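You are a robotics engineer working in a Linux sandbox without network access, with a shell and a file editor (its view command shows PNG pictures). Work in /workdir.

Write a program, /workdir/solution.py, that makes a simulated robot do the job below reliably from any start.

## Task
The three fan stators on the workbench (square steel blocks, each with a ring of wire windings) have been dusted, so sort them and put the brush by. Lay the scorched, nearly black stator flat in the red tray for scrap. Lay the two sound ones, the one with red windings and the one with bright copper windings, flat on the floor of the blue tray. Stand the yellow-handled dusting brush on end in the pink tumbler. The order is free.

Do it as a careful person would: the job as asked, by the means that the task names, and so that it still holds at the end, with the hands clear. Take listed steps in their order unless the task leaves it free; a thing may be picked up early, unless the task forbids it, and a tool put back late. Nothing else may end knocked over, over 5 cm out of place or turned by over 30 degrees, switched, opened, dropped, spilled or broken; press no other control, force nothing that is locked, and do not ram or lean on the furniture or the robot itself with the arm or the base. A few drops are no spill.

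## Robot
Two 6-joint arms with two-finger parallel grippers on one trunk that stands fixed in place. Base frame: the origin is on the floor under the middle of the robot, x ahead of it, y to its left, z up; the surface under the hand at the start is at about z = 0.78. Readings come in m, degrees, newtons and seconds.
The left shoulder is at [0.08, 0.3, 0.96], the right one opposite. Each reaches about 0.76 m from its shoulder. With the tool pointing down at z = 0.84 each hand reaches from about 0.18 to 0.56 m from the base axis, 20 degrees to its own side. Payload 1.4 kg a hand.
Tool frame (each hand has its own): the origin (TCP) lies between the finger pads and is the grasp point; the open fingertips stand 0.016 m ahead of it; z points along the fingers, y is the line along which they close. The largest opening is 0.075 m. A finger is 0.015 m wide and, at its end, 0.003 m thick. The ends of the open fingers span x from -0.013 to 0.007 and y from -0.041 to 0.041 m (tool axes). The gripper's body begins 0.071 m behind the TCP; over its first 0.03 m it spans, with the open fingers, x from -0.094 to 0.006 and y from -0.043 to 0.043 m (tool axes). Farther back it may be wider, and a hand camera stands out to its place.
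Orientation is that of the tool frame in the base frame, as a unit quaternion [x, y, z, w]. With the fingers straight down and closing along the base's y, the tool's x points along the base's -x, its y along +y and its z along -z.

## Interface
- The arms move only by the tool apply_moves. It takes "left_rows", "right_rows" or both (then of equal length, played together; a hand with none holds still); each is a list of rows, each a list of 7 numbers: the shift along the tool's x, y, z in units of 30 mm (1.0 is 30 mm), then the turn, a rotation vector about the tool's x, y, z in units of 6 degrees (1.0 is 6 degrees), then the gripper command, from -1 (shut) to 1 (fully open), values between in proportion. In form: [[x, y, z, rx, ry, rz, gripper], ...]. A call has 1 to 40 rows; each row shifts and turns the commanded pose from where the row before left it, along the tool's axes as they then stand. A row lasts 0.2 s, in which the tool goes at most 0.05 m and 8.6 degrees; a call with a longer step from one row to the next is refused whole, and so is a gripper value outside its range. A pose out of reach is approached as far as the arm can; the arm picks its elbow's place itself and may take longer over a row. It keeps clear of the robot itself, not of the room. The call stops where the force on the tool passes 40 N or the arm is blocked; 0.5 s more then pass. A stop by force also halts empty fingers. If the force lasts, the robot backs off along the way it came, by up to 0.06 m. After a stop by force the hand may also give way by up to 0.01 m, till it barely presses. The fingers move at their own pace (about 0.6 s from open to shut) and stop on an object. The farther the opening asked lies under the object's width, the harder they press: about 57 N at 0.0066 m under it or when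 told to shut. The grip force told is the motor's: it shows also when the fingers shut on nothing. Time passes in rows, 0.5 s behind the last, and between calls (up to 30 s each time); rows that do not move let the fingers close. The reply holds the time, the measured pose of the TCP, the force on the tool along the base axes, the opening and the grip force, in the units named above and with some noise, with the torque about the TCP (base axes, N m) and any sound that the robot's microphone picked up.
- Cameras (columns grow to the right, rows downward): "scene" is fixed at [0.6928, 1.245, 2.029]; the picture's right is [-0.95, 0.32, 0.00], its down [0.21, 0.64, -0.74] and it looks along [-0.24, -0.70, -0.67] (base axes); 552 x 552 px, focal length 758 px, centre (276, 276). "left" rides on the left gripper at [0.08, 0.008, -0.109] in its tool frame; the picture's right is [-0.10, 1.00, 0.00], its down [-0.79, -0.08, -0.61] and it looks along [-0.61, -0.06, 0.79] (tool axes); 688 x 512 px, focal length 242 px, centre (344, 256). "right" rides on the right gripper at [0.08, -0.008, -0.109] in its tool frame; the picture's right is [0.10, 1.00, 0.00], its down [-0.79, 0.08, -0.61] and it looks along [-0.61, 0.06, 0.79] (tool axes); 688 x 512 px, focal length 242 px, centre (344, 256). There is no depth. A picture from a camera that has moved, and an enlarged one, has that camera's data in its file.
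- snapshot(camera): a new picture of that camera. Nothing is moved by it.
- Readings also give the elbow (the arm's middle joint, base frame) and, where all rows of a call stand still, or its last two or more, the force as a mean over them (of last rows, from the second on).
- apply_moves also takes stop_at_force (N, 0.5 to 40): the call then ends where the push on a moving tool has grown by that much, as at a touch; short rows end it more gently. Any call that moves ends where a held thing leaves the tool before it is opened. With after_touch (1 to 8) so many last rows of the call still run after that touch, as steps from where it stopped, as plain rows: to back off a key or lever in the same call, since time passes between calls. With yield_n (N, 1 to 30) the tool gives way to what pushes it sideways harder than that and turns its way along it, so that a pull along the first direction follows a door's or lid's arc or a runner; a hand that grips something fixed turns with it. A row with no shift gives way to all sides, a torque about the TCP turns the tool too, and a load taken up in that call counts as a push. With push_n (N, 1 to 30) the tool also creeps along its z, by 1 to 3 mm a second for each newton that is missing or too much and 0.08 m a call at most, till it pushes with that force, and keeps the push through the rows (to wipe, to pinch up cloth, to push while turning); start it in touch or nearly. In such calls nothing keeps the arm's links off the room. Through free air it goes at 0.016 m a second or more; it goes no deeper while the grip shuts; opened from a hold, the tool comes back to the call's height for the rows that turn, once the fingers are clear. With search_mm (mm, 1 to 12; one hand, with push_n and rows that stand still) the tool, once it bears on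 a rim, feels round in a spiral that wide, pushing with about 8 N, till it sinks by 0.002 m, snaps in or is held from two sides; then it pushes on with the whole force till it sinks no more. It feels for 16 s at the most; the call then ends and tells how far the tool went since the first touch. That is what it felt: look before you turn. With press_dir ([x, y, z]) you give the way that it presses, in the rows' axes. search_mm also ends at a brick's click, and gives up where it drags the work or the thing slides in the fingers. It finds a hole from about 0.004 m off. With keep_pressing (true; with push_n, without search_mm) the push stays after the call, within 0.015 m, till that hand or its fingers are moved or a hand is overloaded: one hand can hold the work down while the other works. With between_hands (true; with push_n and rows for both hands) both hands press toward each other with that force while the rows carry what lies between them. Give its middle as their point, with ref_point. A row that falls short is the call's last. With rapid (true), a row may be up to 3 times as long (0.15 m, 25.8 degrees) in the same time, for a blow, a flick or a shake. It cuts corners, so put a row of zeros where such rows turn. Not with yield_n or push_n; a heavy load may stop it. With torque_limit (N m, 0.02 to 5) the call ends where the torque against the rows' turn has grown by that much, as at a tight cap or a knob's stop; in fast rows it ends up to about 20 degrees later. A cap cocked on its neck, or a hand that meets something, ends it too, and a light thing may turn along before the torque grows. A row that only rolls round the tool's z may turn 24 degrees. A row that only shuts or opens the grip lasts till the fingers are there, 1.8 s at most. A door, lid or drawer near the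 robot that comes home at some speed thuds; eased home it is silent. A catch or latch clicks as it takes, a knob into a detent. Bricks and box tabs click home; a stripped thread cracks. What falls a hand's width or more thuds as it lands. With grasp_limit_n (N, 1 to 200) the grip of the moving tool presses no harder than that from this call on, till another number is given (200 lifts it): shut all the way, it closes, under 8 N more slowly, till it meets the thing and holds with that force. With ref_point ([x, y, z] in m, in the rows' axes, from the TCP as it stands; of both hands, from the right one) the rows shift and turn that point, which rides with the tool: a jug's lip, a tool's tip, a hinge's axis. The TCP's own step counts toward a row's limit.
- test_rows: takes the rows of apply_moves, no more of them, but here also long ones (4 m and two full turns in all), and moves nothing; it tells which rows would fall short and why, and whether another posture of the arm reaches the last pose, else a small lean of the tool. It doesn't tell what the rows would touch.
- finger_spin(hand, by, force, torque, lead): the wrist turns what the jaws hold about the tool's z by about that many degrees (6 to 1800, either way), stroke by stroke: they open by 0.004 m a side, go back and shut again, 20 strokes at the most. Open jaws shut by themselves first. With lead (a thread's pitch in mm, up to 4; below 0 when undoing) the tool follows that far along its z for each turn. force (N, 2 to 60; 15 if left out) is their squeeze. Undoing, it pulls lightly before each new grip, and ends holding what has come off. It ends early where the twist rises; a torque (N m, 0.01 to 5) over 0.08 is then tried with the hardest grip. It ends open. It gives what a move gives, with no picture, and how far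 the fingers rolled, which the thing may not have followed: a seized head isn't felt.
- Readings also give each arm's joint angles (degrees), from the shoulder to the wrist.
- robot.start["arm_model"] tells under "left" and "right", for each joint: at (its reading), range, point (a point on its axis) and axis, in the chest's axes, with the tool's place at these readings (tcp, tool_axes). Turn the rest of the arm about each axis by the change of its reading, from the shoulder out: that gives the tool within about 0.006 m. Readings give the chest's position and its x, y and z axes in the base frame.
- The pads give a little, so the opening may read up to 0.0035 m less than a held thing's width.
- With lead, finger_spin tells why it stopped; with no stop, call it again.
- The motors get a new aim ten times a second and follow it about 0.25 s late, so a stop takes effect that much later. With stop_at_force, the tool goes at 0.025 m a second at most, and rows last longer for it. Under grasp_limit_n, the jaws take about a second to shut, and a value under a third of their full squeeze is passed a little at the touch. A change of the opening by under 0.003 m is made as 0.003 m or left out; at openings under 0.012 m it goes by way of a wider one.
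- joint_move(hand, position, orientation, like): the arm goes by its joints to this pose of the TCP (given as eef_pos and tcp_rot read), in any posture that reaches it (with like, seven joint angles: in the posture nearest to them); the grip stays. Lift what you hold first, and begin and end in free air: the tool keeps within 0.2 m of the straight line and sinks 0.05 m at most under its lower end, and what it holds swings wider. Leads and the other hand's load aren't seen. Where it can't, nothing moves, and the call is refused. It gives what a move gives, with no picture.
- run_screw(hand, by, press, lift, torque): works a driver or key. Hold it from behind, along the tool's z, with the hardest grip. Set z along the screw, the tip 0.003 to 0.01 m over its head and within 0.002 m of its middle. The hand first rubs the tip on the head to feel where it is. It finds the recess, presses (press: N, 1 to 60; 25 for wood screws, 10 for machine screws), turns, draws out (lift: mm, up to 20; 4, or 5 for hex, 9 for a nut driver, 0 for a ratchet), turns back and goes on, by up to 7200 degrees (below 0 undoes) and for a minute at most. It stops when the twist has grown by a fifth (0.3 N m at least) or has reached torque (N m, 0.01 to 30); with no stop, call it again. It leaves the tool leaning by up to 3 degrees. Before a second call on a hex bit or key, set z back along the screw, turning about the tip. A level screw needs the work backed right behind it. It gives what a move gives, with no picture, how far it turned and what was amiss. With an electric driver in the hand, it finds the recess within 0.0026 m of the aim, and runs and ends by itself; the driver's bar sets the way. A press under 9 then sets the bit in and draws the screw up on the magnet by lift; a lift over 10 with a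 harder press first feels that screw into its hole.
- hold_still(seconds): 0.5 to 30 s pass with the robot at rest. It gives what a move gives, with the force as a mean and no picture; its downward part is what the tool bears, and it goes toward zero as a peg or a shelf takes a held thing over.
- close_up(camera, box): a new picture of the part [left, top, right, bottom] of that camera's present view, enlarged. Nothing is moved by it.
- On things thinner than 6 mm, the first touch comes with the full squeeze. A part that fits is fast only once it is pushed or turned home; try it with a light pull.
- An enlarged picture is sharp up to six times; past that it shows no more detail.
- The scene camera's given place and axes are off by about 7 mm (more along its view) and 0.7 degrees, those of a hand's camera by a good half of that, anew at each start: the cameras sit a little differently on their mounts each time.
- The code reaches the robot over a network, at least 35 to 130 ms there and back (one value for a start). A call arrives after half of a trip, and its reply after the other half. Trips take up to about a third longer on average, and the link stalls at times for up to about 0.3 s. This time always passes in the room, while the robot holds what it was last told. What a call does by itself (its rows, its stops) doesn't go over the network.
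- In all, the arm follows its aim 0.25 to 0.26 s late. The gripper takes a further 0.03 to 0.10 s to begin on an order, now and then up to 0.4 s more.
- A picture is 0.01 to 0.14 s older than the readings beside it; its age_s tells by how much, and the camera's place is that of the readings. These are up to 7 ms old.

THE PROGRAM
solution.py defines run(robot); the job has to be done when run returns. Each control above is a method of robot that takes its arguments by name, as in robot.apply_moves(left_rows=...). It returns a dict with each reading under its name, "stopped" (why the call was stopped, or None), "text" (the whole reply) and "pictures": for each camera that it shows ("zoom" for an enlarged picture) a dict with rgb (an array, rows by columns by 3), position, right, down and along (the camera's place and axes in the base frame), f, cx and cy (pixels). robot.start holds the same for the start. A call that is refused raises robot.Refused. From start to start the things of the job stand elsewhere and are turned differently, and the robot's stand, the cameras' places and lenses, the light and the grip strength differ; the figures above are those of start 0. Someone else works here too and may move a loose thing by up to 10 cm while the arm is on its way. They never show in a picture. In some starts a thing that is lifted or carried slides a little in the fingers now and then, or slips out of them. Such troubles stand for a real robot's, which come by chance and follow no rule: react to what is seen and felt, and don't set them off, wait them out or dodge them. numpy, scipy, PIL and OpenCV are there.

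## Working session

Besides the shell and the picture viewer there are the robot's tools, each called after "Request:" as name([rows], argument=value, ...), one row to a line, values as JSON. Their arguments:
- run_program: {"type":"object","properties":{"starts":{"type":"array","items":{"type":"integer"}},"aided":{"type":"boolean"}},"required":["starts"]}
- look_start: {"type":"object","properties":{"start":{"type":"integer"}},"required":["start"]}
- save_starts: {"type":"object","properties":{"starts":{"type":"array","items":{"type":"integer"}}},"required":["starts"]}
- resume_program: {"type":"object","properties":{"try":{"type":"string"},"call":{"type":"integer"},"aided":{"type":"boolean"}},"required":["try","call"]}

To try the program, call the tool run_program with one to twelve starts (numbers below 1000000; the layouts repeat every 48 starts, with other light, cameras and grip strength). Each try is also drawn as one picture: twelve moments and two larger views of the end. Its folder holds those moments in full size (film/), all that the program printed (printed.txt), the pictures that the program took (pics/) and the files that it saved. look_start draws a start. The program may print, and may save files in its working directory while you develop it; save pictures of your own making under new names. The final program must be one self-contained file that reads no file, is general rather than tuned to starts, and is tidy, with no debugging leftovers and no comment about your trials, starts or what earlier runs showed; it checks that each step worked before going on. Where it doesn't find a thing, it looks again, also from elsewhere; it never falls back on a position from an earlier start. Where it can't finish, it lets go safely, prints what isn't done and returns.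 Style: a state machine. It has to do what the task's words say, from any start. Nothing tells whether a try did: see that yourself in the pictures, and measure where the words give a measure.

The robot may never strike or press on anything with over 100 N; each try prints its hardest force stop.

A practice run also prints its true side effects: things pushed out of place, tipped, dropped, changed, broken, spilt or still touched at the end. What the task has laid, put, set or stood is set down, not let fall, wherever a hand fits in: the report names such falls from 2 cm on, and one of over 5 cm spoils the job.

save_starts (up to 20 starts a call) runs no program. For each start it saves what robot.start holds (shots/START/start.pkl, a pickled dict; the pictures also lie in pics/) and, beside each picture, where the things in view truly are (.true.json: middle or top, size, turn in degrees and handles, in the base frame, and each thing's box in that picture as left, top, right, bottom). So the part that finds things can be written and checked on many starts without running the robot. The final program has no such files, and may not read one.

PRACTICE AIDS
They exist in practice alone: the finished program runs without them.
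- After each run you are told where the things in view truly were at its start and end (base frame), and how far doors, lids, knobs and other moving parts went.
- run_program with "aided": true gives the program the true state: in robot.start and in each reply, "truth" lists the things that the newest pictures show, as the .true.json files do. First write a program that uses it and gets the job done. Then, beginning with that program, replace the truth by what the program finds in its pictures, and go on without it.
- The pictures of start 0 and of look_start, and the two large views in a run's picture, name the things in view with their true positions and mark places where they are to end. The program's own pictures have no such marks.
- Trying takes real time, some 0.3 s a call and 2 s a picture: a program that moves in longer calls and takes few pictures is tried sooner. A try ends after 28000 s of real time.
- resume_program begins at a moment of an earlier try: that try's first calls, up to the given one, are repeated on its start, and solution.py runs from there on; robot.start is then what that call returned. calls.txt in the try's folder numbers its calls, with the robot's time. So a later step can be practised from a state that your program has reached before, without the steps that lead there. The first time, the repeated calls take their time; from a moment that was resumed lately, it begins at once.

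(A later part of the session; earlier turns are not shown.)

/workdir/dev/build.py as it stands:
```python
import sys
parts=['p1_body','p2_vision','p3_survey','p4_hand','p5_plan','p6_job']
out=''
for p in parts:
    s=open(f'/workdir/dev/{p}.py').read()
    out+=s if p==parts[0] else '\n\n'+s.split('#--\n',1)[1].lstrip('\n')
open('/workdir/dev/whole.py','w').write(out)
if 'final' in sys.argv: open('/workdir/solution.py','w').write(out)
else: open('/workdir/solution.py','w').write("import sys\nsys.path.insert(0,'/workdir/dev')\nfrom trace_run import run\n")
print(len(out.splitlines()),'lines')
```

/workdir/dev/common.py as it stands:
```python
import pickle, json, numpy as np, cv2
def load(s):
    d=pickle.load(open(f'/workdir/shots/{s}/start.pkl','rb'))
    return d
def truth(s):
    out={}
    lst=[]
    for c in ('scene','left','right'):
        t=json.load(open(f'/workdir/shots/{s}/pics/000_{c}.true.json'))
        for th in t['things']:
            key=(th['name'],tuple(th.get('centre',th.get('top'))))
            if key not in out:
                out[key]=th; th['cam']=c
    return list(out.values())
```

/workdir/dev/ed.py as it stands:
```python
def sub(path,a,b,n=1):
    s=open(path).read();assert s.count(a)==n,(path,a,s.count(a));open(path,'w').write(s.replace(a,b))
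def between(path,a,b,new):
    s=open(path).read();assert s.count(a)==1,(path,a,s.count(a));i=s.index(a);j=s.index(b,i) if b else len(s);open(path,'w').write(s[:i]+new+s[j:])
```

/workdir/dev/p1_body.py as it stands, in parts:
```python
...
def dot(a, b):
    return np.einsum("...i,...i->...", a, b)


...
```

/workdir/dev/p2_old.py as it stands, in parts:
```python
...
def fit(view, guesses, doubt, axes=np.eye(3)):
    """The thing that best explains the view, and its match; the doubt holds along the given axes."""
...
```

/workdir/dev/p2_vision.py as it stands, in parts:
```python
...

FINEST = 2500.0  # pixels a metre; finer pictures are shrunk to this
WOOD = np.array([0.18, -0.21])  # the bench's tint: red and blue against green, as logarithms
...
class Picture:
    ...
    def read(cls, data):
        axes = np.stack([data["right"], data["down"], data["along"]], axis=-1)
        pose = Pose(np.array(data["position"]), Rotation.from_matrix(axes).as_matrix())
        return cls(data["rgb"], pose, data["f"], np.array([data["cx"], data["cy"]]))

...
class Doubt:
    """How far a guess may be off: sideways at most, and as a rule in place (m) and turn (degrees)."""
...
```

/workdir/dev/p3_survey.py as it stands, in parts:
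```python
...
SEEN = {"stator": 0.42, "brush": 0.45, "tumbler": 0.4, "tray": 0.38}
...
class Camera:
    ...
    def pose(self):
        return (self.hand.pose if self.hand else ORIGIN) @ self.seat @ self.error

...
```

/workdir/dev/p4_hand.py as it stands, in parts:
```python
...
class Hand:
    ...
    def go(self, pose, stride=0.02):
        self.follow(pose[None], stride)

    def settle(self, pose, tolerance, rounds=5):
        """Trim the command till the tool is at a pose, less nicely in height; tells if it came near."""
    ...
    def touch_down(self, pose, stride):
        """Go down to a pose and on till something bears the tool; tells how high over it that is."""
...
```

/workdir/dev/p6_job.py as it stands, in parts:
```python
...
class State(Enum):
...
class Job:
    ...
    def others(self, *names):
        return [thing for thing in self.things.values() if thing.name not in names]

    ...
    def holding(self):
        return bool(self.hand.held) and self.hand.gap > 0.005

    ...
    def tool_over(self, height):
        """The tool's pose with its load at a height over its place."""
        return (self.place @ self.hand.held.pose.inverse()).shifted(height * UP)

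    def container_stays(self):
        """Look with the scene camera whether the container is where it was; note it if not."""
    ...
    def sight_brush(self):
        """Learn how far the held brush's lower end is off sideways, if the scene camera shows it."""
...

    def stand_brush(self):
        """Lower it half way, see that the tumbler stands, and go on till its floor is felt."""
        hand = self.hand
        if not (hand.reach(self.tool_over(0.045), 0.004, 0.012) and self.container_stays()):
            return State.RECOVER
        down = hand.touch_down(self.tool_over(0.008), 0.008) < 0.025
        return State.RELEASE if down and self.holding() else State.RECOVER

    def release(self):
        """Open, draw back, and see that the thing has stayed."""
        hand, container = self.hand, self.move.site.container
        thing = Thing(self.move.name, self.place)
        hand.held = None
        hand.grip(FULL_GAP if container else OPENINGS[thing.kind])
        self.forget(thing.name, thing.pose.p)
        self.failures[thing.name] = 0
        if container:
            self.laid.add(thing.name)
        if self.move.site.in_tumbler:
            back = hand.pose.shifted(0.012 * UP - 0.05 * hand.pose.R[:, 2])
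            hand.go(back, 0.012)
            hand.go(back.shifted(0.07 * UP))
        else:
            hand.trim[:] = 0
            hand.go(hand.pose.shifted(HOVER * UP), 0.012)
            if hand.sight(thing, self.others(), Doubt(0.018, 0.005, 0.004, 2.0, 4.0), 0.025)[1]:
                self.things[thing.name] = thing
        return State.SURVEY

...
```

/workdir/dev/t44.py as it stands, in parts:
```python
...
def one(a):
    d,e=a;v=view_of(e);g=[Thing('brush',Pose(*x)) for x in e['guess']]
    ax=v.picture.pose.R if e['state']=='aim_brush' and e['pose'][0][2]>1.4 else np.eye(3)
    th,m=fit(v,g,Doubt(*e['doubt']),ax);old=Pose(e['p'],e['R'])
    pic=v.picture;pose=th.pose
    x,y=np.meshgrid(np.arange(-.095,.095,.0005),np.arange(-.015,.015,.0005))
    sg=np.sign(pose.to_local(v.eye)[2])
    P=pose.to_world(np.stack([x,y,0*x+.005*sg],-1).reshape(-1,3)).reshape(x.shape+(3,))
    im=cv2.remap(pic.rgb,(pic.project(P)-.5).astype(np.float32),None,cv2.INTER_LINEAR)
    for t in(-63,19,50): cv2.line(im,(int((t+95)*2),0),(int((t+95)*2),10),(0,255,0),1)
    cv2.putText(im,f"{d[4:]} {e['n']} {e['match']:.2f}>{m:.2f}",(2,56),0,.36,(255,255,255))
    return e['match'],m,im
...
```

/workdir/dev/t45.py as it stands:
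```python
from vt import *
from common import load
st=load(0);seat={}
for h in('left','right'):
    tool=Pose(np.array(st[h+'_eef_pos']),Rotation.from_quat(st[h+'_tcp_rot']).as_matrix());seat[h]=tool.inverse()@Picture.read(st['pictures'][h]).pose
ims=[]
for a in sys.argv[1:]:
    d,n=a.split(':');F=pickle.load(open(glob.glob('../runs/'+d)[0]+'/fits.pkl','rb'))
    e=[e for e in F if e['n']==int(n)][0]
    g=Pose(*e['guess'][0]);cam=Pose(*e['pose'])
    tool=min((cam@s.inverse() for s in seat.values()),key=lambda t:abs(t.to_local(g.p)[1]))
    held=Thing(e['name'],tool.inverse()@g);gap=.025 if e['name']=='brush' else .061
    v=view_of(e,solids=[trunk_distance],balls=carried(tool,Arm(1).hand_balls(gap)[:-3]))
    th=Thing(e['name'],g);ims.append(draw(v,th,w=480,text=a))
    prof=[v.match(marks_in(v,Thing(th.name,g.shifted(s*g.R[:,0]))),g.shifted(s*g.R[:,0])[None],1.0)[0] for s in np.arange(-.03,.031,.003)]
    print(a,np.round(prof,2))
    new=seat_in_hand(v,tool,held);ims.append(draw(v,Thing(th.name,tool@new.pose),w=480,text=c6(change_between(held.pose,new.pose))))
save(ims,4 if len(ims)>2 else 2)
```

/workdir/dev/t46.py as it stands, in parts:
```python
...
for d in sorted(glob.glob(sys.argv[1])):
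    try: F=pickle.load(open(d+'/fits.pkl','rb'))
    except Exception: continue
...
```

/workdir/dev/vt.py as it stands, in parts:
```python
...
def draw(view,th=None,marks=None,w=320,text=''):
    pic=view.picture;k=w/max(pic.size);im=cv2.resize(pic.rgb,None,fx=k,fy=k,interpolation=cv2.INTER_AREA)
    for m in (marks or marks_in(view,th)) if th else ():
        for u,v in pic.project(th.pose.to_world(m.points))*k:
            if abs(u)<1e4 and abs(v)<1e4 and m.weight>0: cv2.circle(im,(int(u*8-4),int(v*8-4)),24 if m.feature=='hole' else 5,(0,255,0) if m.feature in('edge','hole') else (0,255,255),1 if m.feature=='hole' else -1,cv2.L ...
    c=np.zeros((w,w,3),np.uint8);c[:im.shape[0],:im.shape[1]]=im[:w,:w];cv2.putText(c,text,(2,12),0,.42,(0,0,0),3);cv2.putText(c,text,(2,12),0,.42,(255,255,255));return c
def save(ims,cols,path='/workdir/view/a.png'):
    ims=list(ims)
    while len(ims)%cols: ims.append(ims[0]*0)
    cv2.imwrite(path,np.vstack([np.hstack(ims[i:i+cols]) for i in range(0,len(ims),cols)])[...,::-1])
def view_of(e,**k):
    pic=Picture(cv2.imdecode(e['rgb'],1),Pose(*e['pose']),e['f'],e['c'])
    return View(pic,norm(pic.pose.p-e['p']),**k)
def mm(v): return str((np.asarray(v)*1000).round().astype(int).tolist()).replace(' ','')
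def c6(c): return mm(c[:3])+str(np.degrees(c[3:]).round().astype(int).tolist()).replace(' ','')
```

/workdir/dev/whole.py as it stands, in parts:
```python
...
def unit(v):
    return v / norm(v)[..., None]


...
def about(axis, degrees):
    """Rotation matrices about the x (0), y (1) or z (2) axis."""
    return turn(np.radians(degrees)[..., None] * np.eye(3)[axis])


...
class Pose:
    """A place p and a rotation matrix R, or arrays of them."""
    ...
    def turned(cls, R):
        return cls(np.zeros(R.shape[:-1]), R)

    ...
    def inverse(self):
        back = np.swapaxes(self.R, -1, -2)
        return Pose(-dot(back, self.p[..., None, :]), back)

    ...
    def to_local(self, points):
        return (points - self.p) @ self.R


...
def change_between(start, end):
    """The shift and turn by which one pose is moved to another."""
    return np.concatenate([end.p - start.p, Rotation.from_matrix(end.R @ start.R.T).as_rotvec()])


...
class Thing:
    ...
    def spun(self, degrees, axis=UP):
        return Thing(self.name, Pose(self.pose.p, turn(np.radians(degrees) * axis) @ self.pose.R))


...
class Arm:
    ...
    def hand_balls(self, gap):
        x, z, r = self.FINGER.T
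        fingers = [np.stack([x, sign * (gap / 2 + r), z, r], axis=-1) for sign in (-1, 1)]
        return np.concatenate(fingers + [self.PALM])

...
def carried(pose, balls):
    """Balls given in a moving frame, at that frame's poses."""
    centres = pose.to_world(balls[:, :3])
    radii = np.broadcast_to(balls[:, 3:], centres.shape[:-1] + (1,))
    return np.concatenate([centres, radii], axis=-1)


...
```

View /workdir/view/a.png

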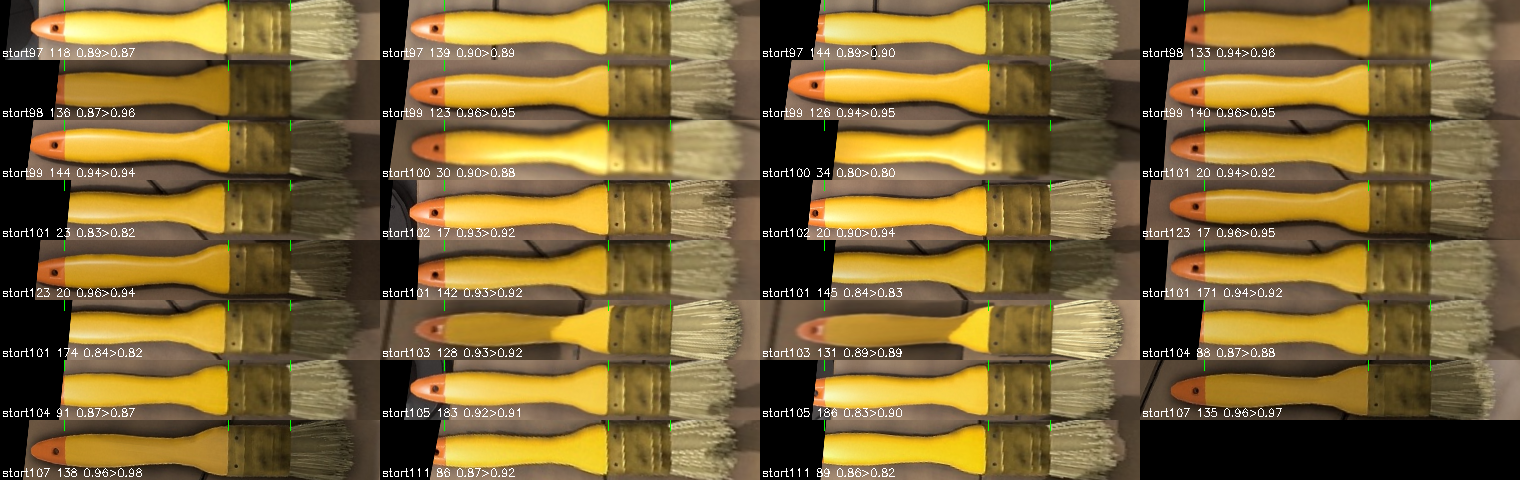

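```bash
cd /workdir/dev; cat > t47.py <<'E'
from vt import *
from common import load
from multiprocessing import Pool
st=load(0);seat={}
for h in('left','right'):
    tool=Pose(np.array(st[h+'_eef_pos']),Rotation.from_quat(st[h+'_tcp_rot']).as_matrix());seat[h]=tool.inverse()@Picture.read(st['pictures'][h]).pose
E=[]
for d in sorted(glob.glob(sys.argv[1])):
    try: F=pickle.load(open(d+'/fits.pkl','rb'))
    except Exception: continue
    seen=set()
    for e in F:
        if e['state'] in('carry','aim','aim_brush') and e['name']=='brush' and e['pose'][0][2]<1.4 and len(e['guess'])==1 and e['n'] not in seen: E.append((d[8:],e));seen.add(e['n'])
def one(a):
    d,e=a;g=Pose(*e['guess'][0]);cam=Pose(*e['pose'])
    tool=min((cam@s.inverse() for s in seat.values()),key=lambda t:abs(t.to_local(g.p)[1]))
    held=Thing(e['name'],tool.inverse()@g);gap=.025
    v=view_of(e,solids=[trunk_distance],balls=carried(tool,Arm(1).hand_balls(gap)[:-3]))
    pad = Pose(np.array([0.0, 0.0, 0.011]), np.eye(3));axes = tool.R[:, [2, 0, 1]]
    def fitted(swings, doubt):
        turns = [pad @ Pose.turned(about(1, swing)) @ pad.inverse() for swing in swings]
        thing, match = fit(v, [Thing(held.name, tool @ swing @ held.pose) for swing in turns], doubt, axes)
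        thing = Thing(held.name, tool.inverse() @ thing.pose)
        return f"{match:.2f}{c6(change_between(held.pose,thing.pose))}"
    sw=np.arange(-60, 61, 10.0)
    return f"{d[:3]}{d[9:]} {e['n']} "+'  '.join([fitted([0.0], Doubt(0.0, 0.0005, 0.0005, 0.5, 0.5))]+[fitted(t, Doubt(r, 0.004 if r else 0.001, 0.001, 1.5, s)) for t,r,s in(([0.0], 0.05, 1.5), (sw, 0.0, 4.0), (sw, 0.03, 4.0))])
with Pool(2) as p: print('\n'.join(p.map(one,E)))
E
python3 t47.py '../runs/0[12][137]*'
```

```text
013106 149 0.67[4,-1,0][0,0,0]  0.69[0,-1,7][0,-2,0]  0.77[-4,-1,13][-1,-20,1]  0.78[-4,-1,14][-1,-20,1]
013106 152 0.53[1,0,0][0,0,0]  0.83[-11,0,31][1,0,-1]  0.84[-4,0,13][0,-18,0]  0.84[-3,0,12][0,-18,-1]
013106 157 0.59[0,0,2][0,0,1]  0.86[-10,0,29][1,-1,-1]  0.87[-3,-1,13][0,-18,-1]  0.88[-3,0,12][0,-19,-1]
013123 114 0.72[0,1,0][0,0,0]  0.98[-6,1,-2][0,0,1]  0.95[-4,0,-4][-1,-5,1]  0.98[-6,1,-2][0,-1,1]
013123 116 0.72[-1,0,0][0,0,0]  0.89[-8,1,-1][0,0,0]  0.83[-5,1,5][0,-5,0]  0.89[-7,1,-1][0,-2,0]
013123 120 0.68[0,0,0][0,0,0]  0.90[-8,0,0][0,0,0]  0.89[-5,0,-1][0,-4,1]  0.90[-8,0,0][0,0,0]
013133 63 0.76[1,0,0][0,0,0]  0.88[7,0,-2][-1,-2,0]  0.88[5,0,1][0,-3,0]  0.88[6,0,-1][0,-2,0]
013133 95 0.16[0,-1,0][0,0,0]  0.86[-46,-2,-7][-1,1,0]  0.46[-29,-1,20][-1,-59,0]  0.84[-46,-1,-6][-2,-1,1]
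013133 131 0.90[1,-2,1][0,0,-1]  0.92[1,-2,3][0,-1,-1]  0.90[0,-1,1][0,4,-2]  0.91[0,-1,2][0,1,-2]
013133 133 0.78[0,-1,0][0,0,0]  0.92[-3,-1,6][0,0,-1]  0.91[-2,-1,6][0,-4,-1]  0.94[-4,-1,7][0,9,-1]
013140 102 0.71[1,0,0][0,-2,0]  0.71[4,0,-3][-1,-2,0]  0.71[1,0,0][-1,-3,0]  0.71[2,0,-2][-1,-2,0]
013140 104 0.82[1,-1,0][0,-1,0]  0.83[1,-1,1][-1,-1,0]  0.82[1,-1,1][-2,-1,0]  0.83[0,-1,1][-1,-1,0]
017100 40 0.61[1,-1,0][0,0,0]  0.80[7,0,3][0,-2,-1]  0.80[2,0,16][0,-14,1]  0.81[4,0,9][0,-5,0]
017100 43 0.58[1,-1,1][0,0,-1]  0.80[4,0,9][0,-2,-1]  0.81[3,1,15][1,-16,1]  0.81[4,0,11][0,-8,-2]
017100 49 0.62[1,-1,2][0,0,0]  0.82[4,-1,8][0,-1,0]  0.82[1,0,18][0,-13,0]  0.83[3,0,13][0,-8,0]
017101 34 0.63[1,0,0][0,0,0]  0.82[9,0,0][1,-1,0]  0.80[5,1,14][0,-14,0]  0.82[8,1,7][0,-7,2]
017101 39 0.82[0,-1,0][0,0,0]  0.83[0,-1,-2][0,-2,-1]  0.83[-2,0,7][0,-12,0]  0.83[-1,0,6][0,-10,0]
017102 25 0.54[0,-2,0][0,0,-1]  0.84[4,-2,2][1,0,-1]  0.84[5,-2,1][0,1,-1]  0.84[5,-2,3][0,-1,-1]
017102 30 0.58[0,-1,0][0,0,-1]  0.84[5,-1,4][1,-1,-2]  0.84[5,-1,3][0,0,-2]  0.84[5,-1,4][1,-1,-2]
017123 27 0.60[-1,0,0][0,0,-2]  0.96[-6,0,-1][0,0,-2]  0.88[-3,0,0][0,-10,1]  0.96[-6,0,-1][1,-1,-2]
017123 33 0.67[-1,-2,0][0,0,0]  0.88[-7,-1,0][0,-1,-1]  0.86[-3,-2,6][0,-9,-1]  0.88[-7,-2,0][0,-1,-1]
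021101 184 0.64[2,0,0][0,0,0]  0.83[9,1,-1][1,0,0]  0.81[7,1,1][1,1,-1]  0.83[9,1,0][0,-1,1]
021101 189 0.66[2,0,0][0,0,0]  0.79[7,0,2][0,0,0]  0.79[5,0,7][0,-6,1]  0.79[5,1,8][0,-8,1]
021103 142 0.64[6,-1,0][0,0,0]  0.76[14,-1,-5][0,-1,0]  0.73[9,-1,1][0,-2,-1]  0.76[14,-1,-6][0,-1,0]
021103 147 0.60[3,0,0][0,2,1]  0.91[18,-2,-7][0,-1,0]  0.64[-1,0,-1][1,6,1]  0.91[16,-2,-6][0,-1,-1]
021104 101 0.85[3,-2,0][0,0,0]  0.86[3,-2,1][0,0,-1]  0.86[1,-1,7][0,-4,0]  0.86[3,-2,2][0,-1,-1]
021104 106 0.76[2,-2,1][0,0,-1]  0.82[0,-1,7][0,1,-1]  0.82[1,-1,7][0,1,-1]  0.82[1,-1,5][0,3,-2]
021105 193 0.81[1,0,0][0,0,0]  0.82[1,0,1][0,0,0]  0.81[0,0,0][0,1,0]  0.82[1,0,1][0,-1,0]
021105 199 0.80[0,0,0][0,0,0]  0.82[-1,1,2][1,0,0]  0.81[0,1,4][0,-4,1]  0.81[0,1,3][0,-7,1]
021107 147 0.95[-2,0,1][0,0,0]  0.99[-2,0,2][0,0,0]  0.98[-1,1,1][0,-2,1]  0.99[-2,0,2][0,0,0]
021107 152 0.79[0,1,-1][0,0,0]  0.91[-3,1,3][0,0,0]  0.90[-2,1,0][0,-5,1]  0.91[-3,1,3][0,-1,0]
021111 100 0.86[4,-1,2][0,0,0]  0.87[4,-1,2][0,0,-1]  0.87[4,-1,7][0,-6,0]  0.87[4,-1,3][0,-1,-1]
021111 106 0.80[2,-1,2][0,1,-1]  0.82[3,-1,3][0,0,-1]  0.82[1,-1,7][0,-3,0]  0.82[3,-1,4][0,-1,-1]
```

```bash
cd /workdir/dev; grep -h -B3 "sight_brush" ../runs/017*/trace.txt ../runs/021*/trace.txt | grep -v "fit brush" | grep "load\|sight" | cut -c1-110; cat brief.py
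```

```text
 49  55.0   load True [4,0,17][0,0,-1] gap 0.0251 tr [19,-1,7]
 50  55.0   sight_brush True err [8,-1,-19][-7,3,0] vs truth [11,-2,7]
 39  44.3   load True [8,0,4][0,0,1] gap 0.0251 tr [-3,0,-6]
 40  44.3   sight_brush True err [11,-10,-31][-1,6,0] vs truth [2,0,-6]
 30  38.5   load True [0,0,0][0,0,0] gap 0.025 tr [-1,0,3]
 31  38.5   sight_brush True err [13,1,-12][-1,2,0] vs truth [4,1,3]
 33  43.8   load True [0,0,0][0,0,0] gap 0.0252 tr [2,7,-16]
 34  43.8   sight_brush True err [-23,9,3][0,-2,0] vs truth [-9,3,-16]
189 209.0   load True [0,0,0][0,0,0] gap 0.0251 tr [2,-2,2]
190 209.0   sight_brush True err [24,1,-30][-4,4,0] vs truth [7,1,2]
147 166.6   load True [0,0,0][0,0,0] gap 0.0248 tr [9,-10,-29]
148 166.6   sight_brush True err [-16,-28,-14][1,-1,0] vs truth [-15,-26,-29]
106 129.7   load True [0,0,0][0,0,0] gap 0.0253 tr [11,-2,4]
107 129.7   sight_brush True err [-4,4,-5][-2,1,0] vs truth [1,4,4]
199 220.2   load True [0,0,0][0,0,0] gap 0.025 tr [2,4,-1]
200 220.2   sight_brush True err [-1,-1,-5][-2,-2,0] vs truth [1,0,-1]
152 176.4   load True [0,0,0][0,0,0] gap 0.025 tr [0,-3,-9]
153 176.4   sight_brush True err [2,11,-20][-2,3,0] vs truth [-3,6,-9]
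106 122.1   load True [0,0,0][0,0,0] gap 0.0252 tr [10,9,6]
107 122.1   sight_brush True err [13,5,-14][-7,4,0] vs truth [4,7,6]
"""brief view of traces: python3 brief.py RUNPATTERN"""
import sys,glob,re
for d in sorted(glob.glob('/workdir/runs/'+sys.argv[1])):
    print('==',d.split('/')[-1]);line=''
    LL=open(d+'/trace.txt').readlines()
    for i,l in enumerate(LL):
        m=re.match(r'\s*(\d+)\s+([\d.]+) (.*)',l)
        if not m: print(l.rstrip()[:150]);continue
        n,_,t=m.groups();t=t.strip()
        if t.startswith('move'): print(line);line=f'{n} '+t[5:]+' |'
        elif t.startswith('fit'):
            w=t.split();sc=float([x for x in w if re.fullmatch(r'-?\d\.\d\d',x)][0])
            if (sc<0.5 and 'stator' not in t or sc<0.42) and not (i+1<len(LL) and any('load True' in x for x in LL[i+1:i+5]) and LL[i].split()[0] in [x.split()[0] for x in LL[i+1:i+5] if 'load True' in x]): line+=f' {n}fit:{w[1]}{sc}'
        elif t.startswith('found'):
            k=len(t.split())-2;bad=[x for x in t.split()[2:] if 'tilt' in x and not x.startswith('brubr') or max(abs(int(v)) for v in re.search(r'\[(.*)\]',x).group(1).split(','))>9]
            if k<7 or bad: line+=f' {n}found{k}{t.split()[1][0]}:'+','.join(bad)
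        elif t.startswith('cal'):
            if float(t.split()[-1])<(0.4 if 'scene' in t else 0.9): line+=' '+t
        elif t.startswith('sight_brush'): line+=' sb:'+t.split()[1][0]+re.search(r'err (\[.*?\])',t).group(1)+t.split('truth')[-1].strip()
        elif t.startswith('sight'):
            if 'False' in t: line+=f' {n}sightF:'+t.split()[1]
        elif t.startswith('load'):
            v=[abs(int(x)) for x in re.findall(r'-?\d+',t.split('gap')[0])];t=t.split(' tr')[0]
            if 'False' in t or max(v[:3])>6 or max(v[3:])>5: line+=f' {n}'+t.replace('True ','').replace(' ','')
        elif t.startswith('settle'):
            if 'False' in t: line+=f' {n}settleF'+t.split()[2]
        elif t.startswith('touch'): line+=' t'+t.split()[1]+'/'+t.split()[3]
        elif t.startswith('gap'): line+=' g'+t.split()[1][3:]
        elif t.startswith('RELEASE'): line+=' REL'+t.split('true')[-1].strip()
        elif t in('RECOVER','CARRY','GIVE_UP','LOWER'): line+=f' {n}{t[:3]}'
        elif t.isupper() or t.startswith('AIM_') or t.startswith('STAND_'): pass
        else: line+=f' {n}<{t[:70]}>'
    print(line)
```

```bash
cd /workdir/dev; cat > t48.py <<'E'
from vt import *
ims=[]
for d in sorted(glob.glob('../runs/0[12][17]*')):
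    F=pickle.load(open(d+'/fits.pkl','rb'))
    for e in F:
        if e['name']=='brush' and e['state']=='aim_brush' and e['pose'][0][2]>1.4 and e['truth']:
            if not ims: print(e['truth'])
            v=view_of(e);g=[Pose(*x) for x in e['guess']];mid=Pose(g[0].p,Slerp([0,1],Rotation.from_matrix([g[0].R,g[1].R]))(.5).as_matrix())
            load=Thing('brush',mid);out=f"{d[8:11]}{d[17:]} {e['n']}"
            cam=v.picture.pose.R
            for tilt,gs in((1.5,[load.spun(s) for s in(-5,5)]),(8.0,[load.spun(s,cam[:,0]).spun(t,cam[:,2]) for s in(-12,0,12) for t in(-8,8)])):
                seen,m=fit(v,gs,Doubt(0.03,0.008,0.0,tilt,10.0),cam)
                sg=np.sign(load.pose.R[2,0]);pad=load.pose.p+0.036*load.pose.R[:,0];at=seen.pose.p+0.036*seen.pose.R[:,0]
                ray=unit(at-v.eye);sl=ray*dot(pad-at,ray)
                out+=f"  {m:.2f} dir{mm((seen.pose.R[:2,0]-load.pose.R[:2,0])*sg*.117)} ctr{mm(seen.pose.p+sl-e['truth']['centre'])} foot{mm(seen.foot+sl-load.foot)}"
            print(out,'before',mm(load.pose.p-e['truth']['centre']));ims.append(draw(v,seen,w=380,text=out[:12]))
save(ims,5)
E
python3 t48.py
```

```text
{'name': 'yellow dusting brush', 'centre': [0.622, 0.09, 0.983], 'size': [0.161, 0.031, 0.01], 'yaw': -169.0, 'tilt': 96, 'foot_top_z': [0.902, 1.064]}
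017100 50  0.73 dir[-7,-4] ctr[7,-6,11] foot[-7,-3,4]  0.73 dir[-10,-3] ctr[6,-6,12] foot[-7,-3,6] before [19,-1,7]
017101 40  0.55 dir[-2,-3] ctr[-2,-3,-5] foot[2,-1,0]  0.49 dir[-11,-3] ctr[-5,-3,-2] foot[5,-1,3] before [-3,0,-6]
017102 31  0.75 dir[-4,-1] ctr[1,0,3] foot[5,1,-1]  0.73 dir[-6,-1] ctr[1,1,3] foot[6,1,0] before [-1,0,3]
017123 34  0.59 dir[7,0] ctr[-5,3,-14] foot[-12,-4,2]  0.46 dir[0,8] ctr[-9,6,-10] foot[-11,-7,6] before [2,7,-16]
021101 190  0.75 dir[-7,-4] ctr[0,-2,3] foot[3,3,1]  0.75 dir[-8,-2] ctr[0,-1,3] foot[3,3,1] before [2,-2,2]
021103 148  0.65 dir[-2,-2] ctr[-4,-13,-11] foot[-12,-2,18]  0.64 dir[-5,-2] ctr[-5,-13,-10] foot[-11,-1,19] before [9,-10,-29]
021104 107  0.61 dir[2,3] ctr[2,2,3] foot[-11,2,0]  0.66 dir[8,20] ctr[2,7,-4] foot[-14,-5,-5] before [11,-2,4]
021105 200  0.92 dir[-1,2] ctr[1,2,1] foot[0,-3,1]  0.92 dir[0,1] ctr[2,1,1] foot[0,-3,2] before [2,4,-1]
021107 153  0.60 dir[4,-7] ctr[0,2,-6] foot[-3,10,3]  0.66 dir[12,-27] ctr[2,-2,-15] foot[-7,20,-4] before [0,-3,-9]
021111 107  0.66 dir[-2,4] ctr[2,9,7] foot[-7,-4,1]  0.76 dir[-1,20] ctr[2,12,0] foot[-8,-11,-5] before [10,9,6]
```

View /workdir/view/a.png

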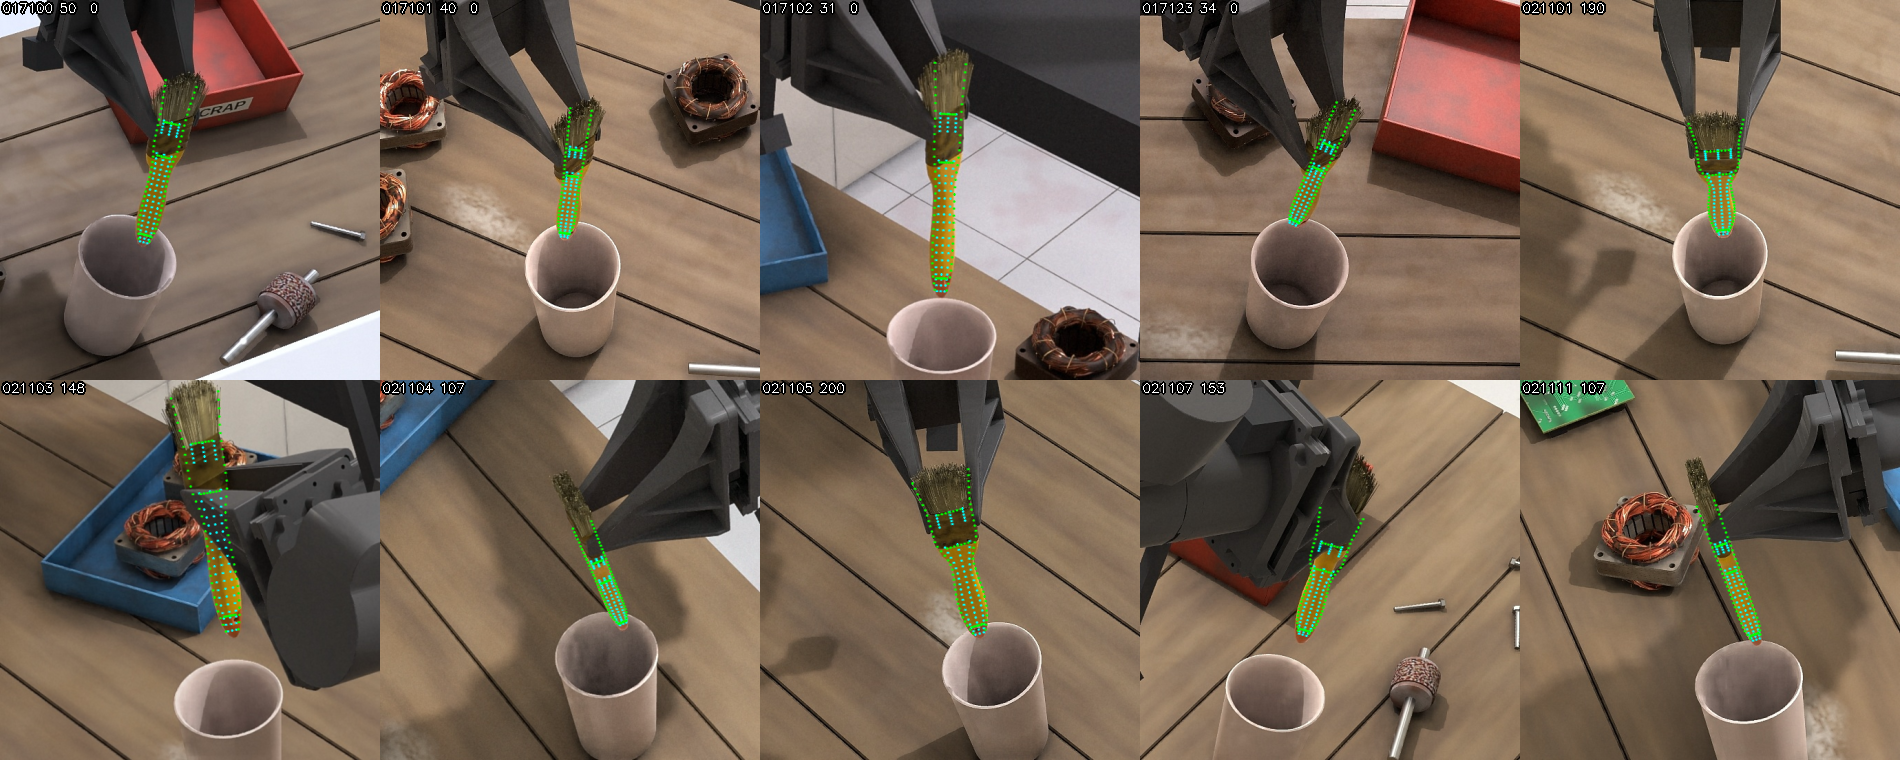

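```bash
cd /workdir/dev; rm p2_old.py; python3 - <<'E'
from ed import *
between('p6_job.py','    def sight_brush(self):','    def aim_brush','''    def sight_brush(self):
        """Learn how far the held brush's lower end is off, if the scene camera shows it.

        That camera can't tell depth, so the gripped part is taken to be as far away as believed.
        """
        hand, load = self.hand, self.hand.load
        view = self.scene.view(load, 0.02, self.others())
        if view:
            seen, match = fit(view, [load.spun(spin) for spin in (-5, 5)],
                              Doubt(0.03, 0.008, 0.0, 1.5, 10.0), view.picture.pose.R)
            if match > SEEN["brush"]:
                gripped = (seen.pose @ hand.held.pose.inverse()).p
                ray = unit(gripped - view.eye)
                hand.error[:3] += seen.foot - load.foot + ray * dot(hand.pose.p - gripped, ray)

''')
between('p4_hand.py','    _, unmoved = fitted','    return max(options','''    unmoved, match = fitted([0.0], Doubt(0.0, 0.0005, 0.0005, 0.5, 0.5))
    options = [(held, SEEN[held.kind]), (unmoved if held.kind == "brush" else held, match + 0.1)]
    swings = np.arange(-60, 61, 10.0)
    for turns, reach, spin, oddness in (([0.0], 0.05, 1.5, 0.0), (swings, 0.0, 4.0, 0.03),
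                                        (swings, 0.03, 4.0, 0.1)):
        thing, match = fitted(turns, Doubt(reach, 0.004 if reach else 0.001, 0.001, 1.5, spin))
        options.append((thing, match - oddness))
''')
E
python3 t36.py '../runs/0[12][137]*'
```

```text
106
013_start106 29 red st [0,1,5][1,-7,-1] 0.3
013_start106 33 red st [0,0,5][1,-5,0] 0.3
013_start106 94 copper [0,0,7][1,-6,0] 0.3
013_start106 97 copper [0,0,7][2,-6,0] 0.3
013_start106 99 copper [1,1,7][0,-6,-2] 0.3
013_start106 102 copper [0,0,8][2,-5,0] 0.3
013_start106 104 copper [1,0,6][1,-6,-1] 0.3
013_start106 109 copper [1,0,6][1,-8,0] 0.3
013_start106 149 brush [4,-1,0][0,0,0] 0.4
013_start106 152 brush [-4,0,13][0,-18,0] 0.4
013_start106 157 brush [-3,-1,13][0,-18,-1] 0.5
013_start123 114 brush [-6,1,-2][0,0,1] 0.4
013_start123 116 brush [-8,1,-1][0,0,0] 0.4
013_start123 120 brush [-8,0,0][0,0,0] 0.4
013_start133 63 brush [7,0,-2][-1,-2,0] 0.5
013_start133 95 brush [-46,-2,-7][-1,1,0] 0.4
013_start133 131 brush [1,-2,1][0,0,-1] 0.4
013_start133 133 brush [-3,-1,6][0,0,-1] 0.4
013_start133 294 red st [-3,-1,-4][1,1,0] 0.3
013_start133 297 red st [-3,0,-3][1,1,1] 0.3
013_start140 70 red st [4,-1,0][0,10,1] 0.3
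013_start140 102 brush [1,0,0][0,-2,0] 0.5
013_start140 104 brush [1,-1,0][0,-1,0] 0.5
017_start100 40 brush [7,0,3][0,-2,-1] 0.4
017_start100 43 brush [4,0,9][0,-2,-1] 0.4
017_start100 49 brush [4,-1,8][0,-1,0] 0.4
017_start101 34 brush [9,0,0][1,-1,0] 0.4
017_start101 39 brush [0,-1,0][0,0,0] 0.4
017_start102 25 brush [4,-2,2][1,0,-1] 0.4
017_start102 30 brush [5,-1,4][1,-1,-2] 0.4
017_start123 27 brush [-6,0,-1][0,0,-2] 0.4
017_start123 33 brush [-7,-1,0][0,-1,-1] 0.4
021_start101 184 brush [9,1,-1][1,0,0] 0.4
021_start101 189 brush [7,0,2][0,0,0] 0.4
021_start103 142 brush [14,-1,-5][0,-1,0] 0.4
021_start103 147 brush [18,-2,-7][0,-1,0] 0.4
021_start104 61 scorch [7,0,9][-1,21,1] 0.3
021_start104 101 brush [3,-2,0][0,0,0] 0.4
021_start104 106 brush [2,-2,1][0,0,-1] 0.4
021_start105 75 copper [0,0,-4][0,1,-1] 0.3
021_start105 102 red st [3,0,6][1,-2,1] 0.3
021_start105 193 brush [1,0,0][0,0,0] 0.4
021_start105 199 brush [0,0,0][0,0,0] 0.4
021_start107 106 copper [0,0,1][0,7,0] 0.3
021_start107 109 copper [-4,1,6][-1,4,0] 0.3
021_start107 147 brush [-2,0,1][0,0,0] 0.4
021_start107 152 brush [-3,1,3][0,0,0] 0.4
021_start111 61 copper [-3,0,1][0,2,1] 0.3
021_start111 100 brush [4,-1,2][0,0,0] 0.4
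021_start111 106 brush [2,-1,2][0,1,-1] 0.4
```

```bash
cd /workdir/dev; python3 t45.py 021_start104:61 013_start140:70 >/dev/null; sed -n '/^ 60 /,/^ 75 /p' ../runs/021_start104/trace.txt | cut -c1-100 | head -30
```

```text
 60  71.6 CARRY
 61  71.6   fit scorched stator 0.38 d [0,0,0]
 61  71.6   fit scorched stator 0.38 d [0,0,0]
 61  71.6   fit scorched stator 0.44 d [-3,-1,-4]
 61  71.6   fit scorched stator 0.47 d [-5,-1,-7]
 61  71.6   load True [0,0,0][0,0,0] gap 0.0619 tr [2,1,1]
 62  76.1 AIM
 65  77.8   fit scorched stator 0.48 d [-1,0,0]
 65  77.8   fit scorched stator 0.50 d [-1,-1,1]
 65  77.8   fit scorched stator 0.49 d [-3,-4,-1]
 65  77.8   fit scorched stator 0.50 d [-3,-4,-4]
 65  77.8   load True [0,0,0][0,0,0] gap 0.0619 tr [3,1,2]
 66  77.8   fit red tray 0.86 d [1,0,0]
 67  77.8   fit red tray 0.95 d [2,3,0]
 67  77.8   sight red tray True err [-2,-4,0][1,0,-2]
 69  80.7 SET_DOWN
 70  82.6   settle True [-1,0,-6][0,0,0] trim [11,3,13][0,-3,1]
 73  86.7   touch 2 trim -6
 73  86.7 RELEASE z [2] true [-1,3,1]
 76  91.0   fit scorched stator 0.72 d [0,2,3]
 76  91.0   sight scorched stator True err [-1,-3,-3][-2,1,-3]
 76  91.0 SURVEY
 85  95.3   found scene tumtu[1,0] redtr[2,0] blutr[2,-2] scost[2,2] redst[1,-2] copst[3,0] brubr[1,
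 85  95.3 SEARCH
 85  95.3 CHOOSE
 85  95.3   move brush right cost 1.3 lean 5 grip [35,0,11]  to tumbler
 85  95.3 APPROACH
 88 104.9   fit brush 0.87 d [-3,5,-1]
 88 104.9   sight brush True err [3,-6,1][0,0,0]
 91 107.5   fit brush 0.87 d [1,-1,1]
```

View /workdir/view/a.png

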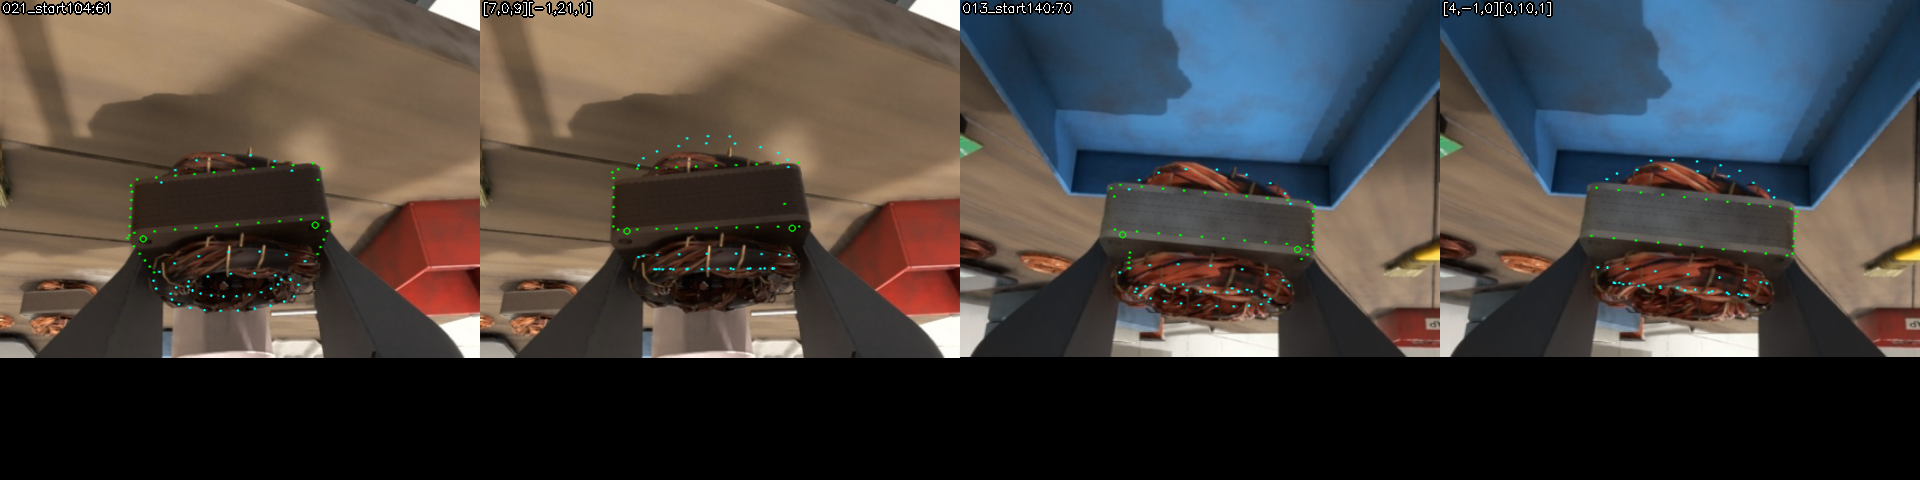

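```bash
cd /workdir/dev; python3 - <<'E'
from ed import *
sub('p4_hand.py','match + 0.1)]','match + 0.12)]')
between('p6_job.py','    def stand_brush(self):','    def release','''    def stand_brush(self):
        """Lower it by steps, see that it goes freely, and go on till the tumbler's floor is felt."""
        hand = self.hand
        for height in (0.075, 0.04):
            hand.go(self.tool_over(height), 0.012)
            free = hand.pose.p[2] < self.tool_over(height + 0.016).p[2]
            if not (free and hand.settle(self.tool_over(height), 0.004, rounds=2) and self.container_stays()):
                return State.RECOVER
        down = hand.touch_down(self.tool_over(0.008), 0.008) < 0.025
        return State.RELEASE if down and self.holding() else State.RECOVER

''')
E
python3 t36.py '../runs/0[12][137]*' | grep -v brush | wc -l; python3 - <<'E'
import pickle,glob,re
for d in sorted(glob.glob('/workdir/runs/0[12][17]*')):
    L=open(d+'/trace.txt').read()
    for m in re.finditer(r'STAND_BRUSH\n((?:.*\n){1,4})',L): print(d[-12:],' | '.join(x[10:].strip()[:60] for x in m.group(1).splitlines()))
E
echo brush > mode.txt; python3 build.py
```

```text
14
017_start100 fit tumbler 0.67 d [1,0,0] | RELEASE z [-2] true [-10,-2,-8] | SURVEY | found scene redtr[0,1] blutr[0,-3] scost[0,0] redst[0,-1] co
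017_start101 fit tumbler 0.69 d [0,0,0] | RELEASE z [1] true [0,-1,7] | SURVEY | found scene tumtu[-2,-2] redtr[-1,-2] blutr[-3,0] scost[-1,-
017_start102 settle True [1,-1,-5][0,0,0] trim [-2,3,0][0,1,0] | fit tumbler 0.68 d [0,0,0] | RELEASE z [5] true [-3,0,2] | SURVEY
017_start123 settle True [-2,-1,-7][0,0,0] trim [2,1,-1][0,0,0] | fit tumbler 0.61 d [0,0,0] | RELEASE z [7] true [12,-1,22] | SURVEY
021_start101 fit tumbler 0.71 d [0,0,0] | touch -14 trim -28 | RELEASE z [-6] true [-5,-3,-8] | SURVEY
021_start103 settle True [0,1,-9][0,0,0] trim [-5,4,-22][5,5,1] | fit tumbler 0.50 d [-1,3,0] | touch -45 trim -52 | RELEASE z [-37] true [12,37,-5]
021_start104 fit tumbler 0.77 d [1,0,0] | touch -14 trim -25 | RELEASE z [-6] true [4,-2,-8] | SURVEY
021_start105 settle True [-3,-1,-5][0,0,0] trim [3,0,-3][0,0,0] | fit tumbler 0.72 d [0,0,0] | touch -18 trim -33 | RELEASE z [-9] true [6,-1,-9]
021_start107 settle True [0,0,-5][0,0,0] trim [1,-1,-2][0,0,0] | fit tumbler 0.68 d [1,-1,0] | touch -24 trim -32 | RELEASE z [-16] true [5,-7,-8]
021_start111 settle True [-1,0,-8][0,0,0] trim [2,-2,-1][0,0,0] | fit tumbler 0.79 d [0,-1,0] | touch -12 trim -25 | RELEASE z [-4] true [-1,-9,-8]
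1794 lines
```

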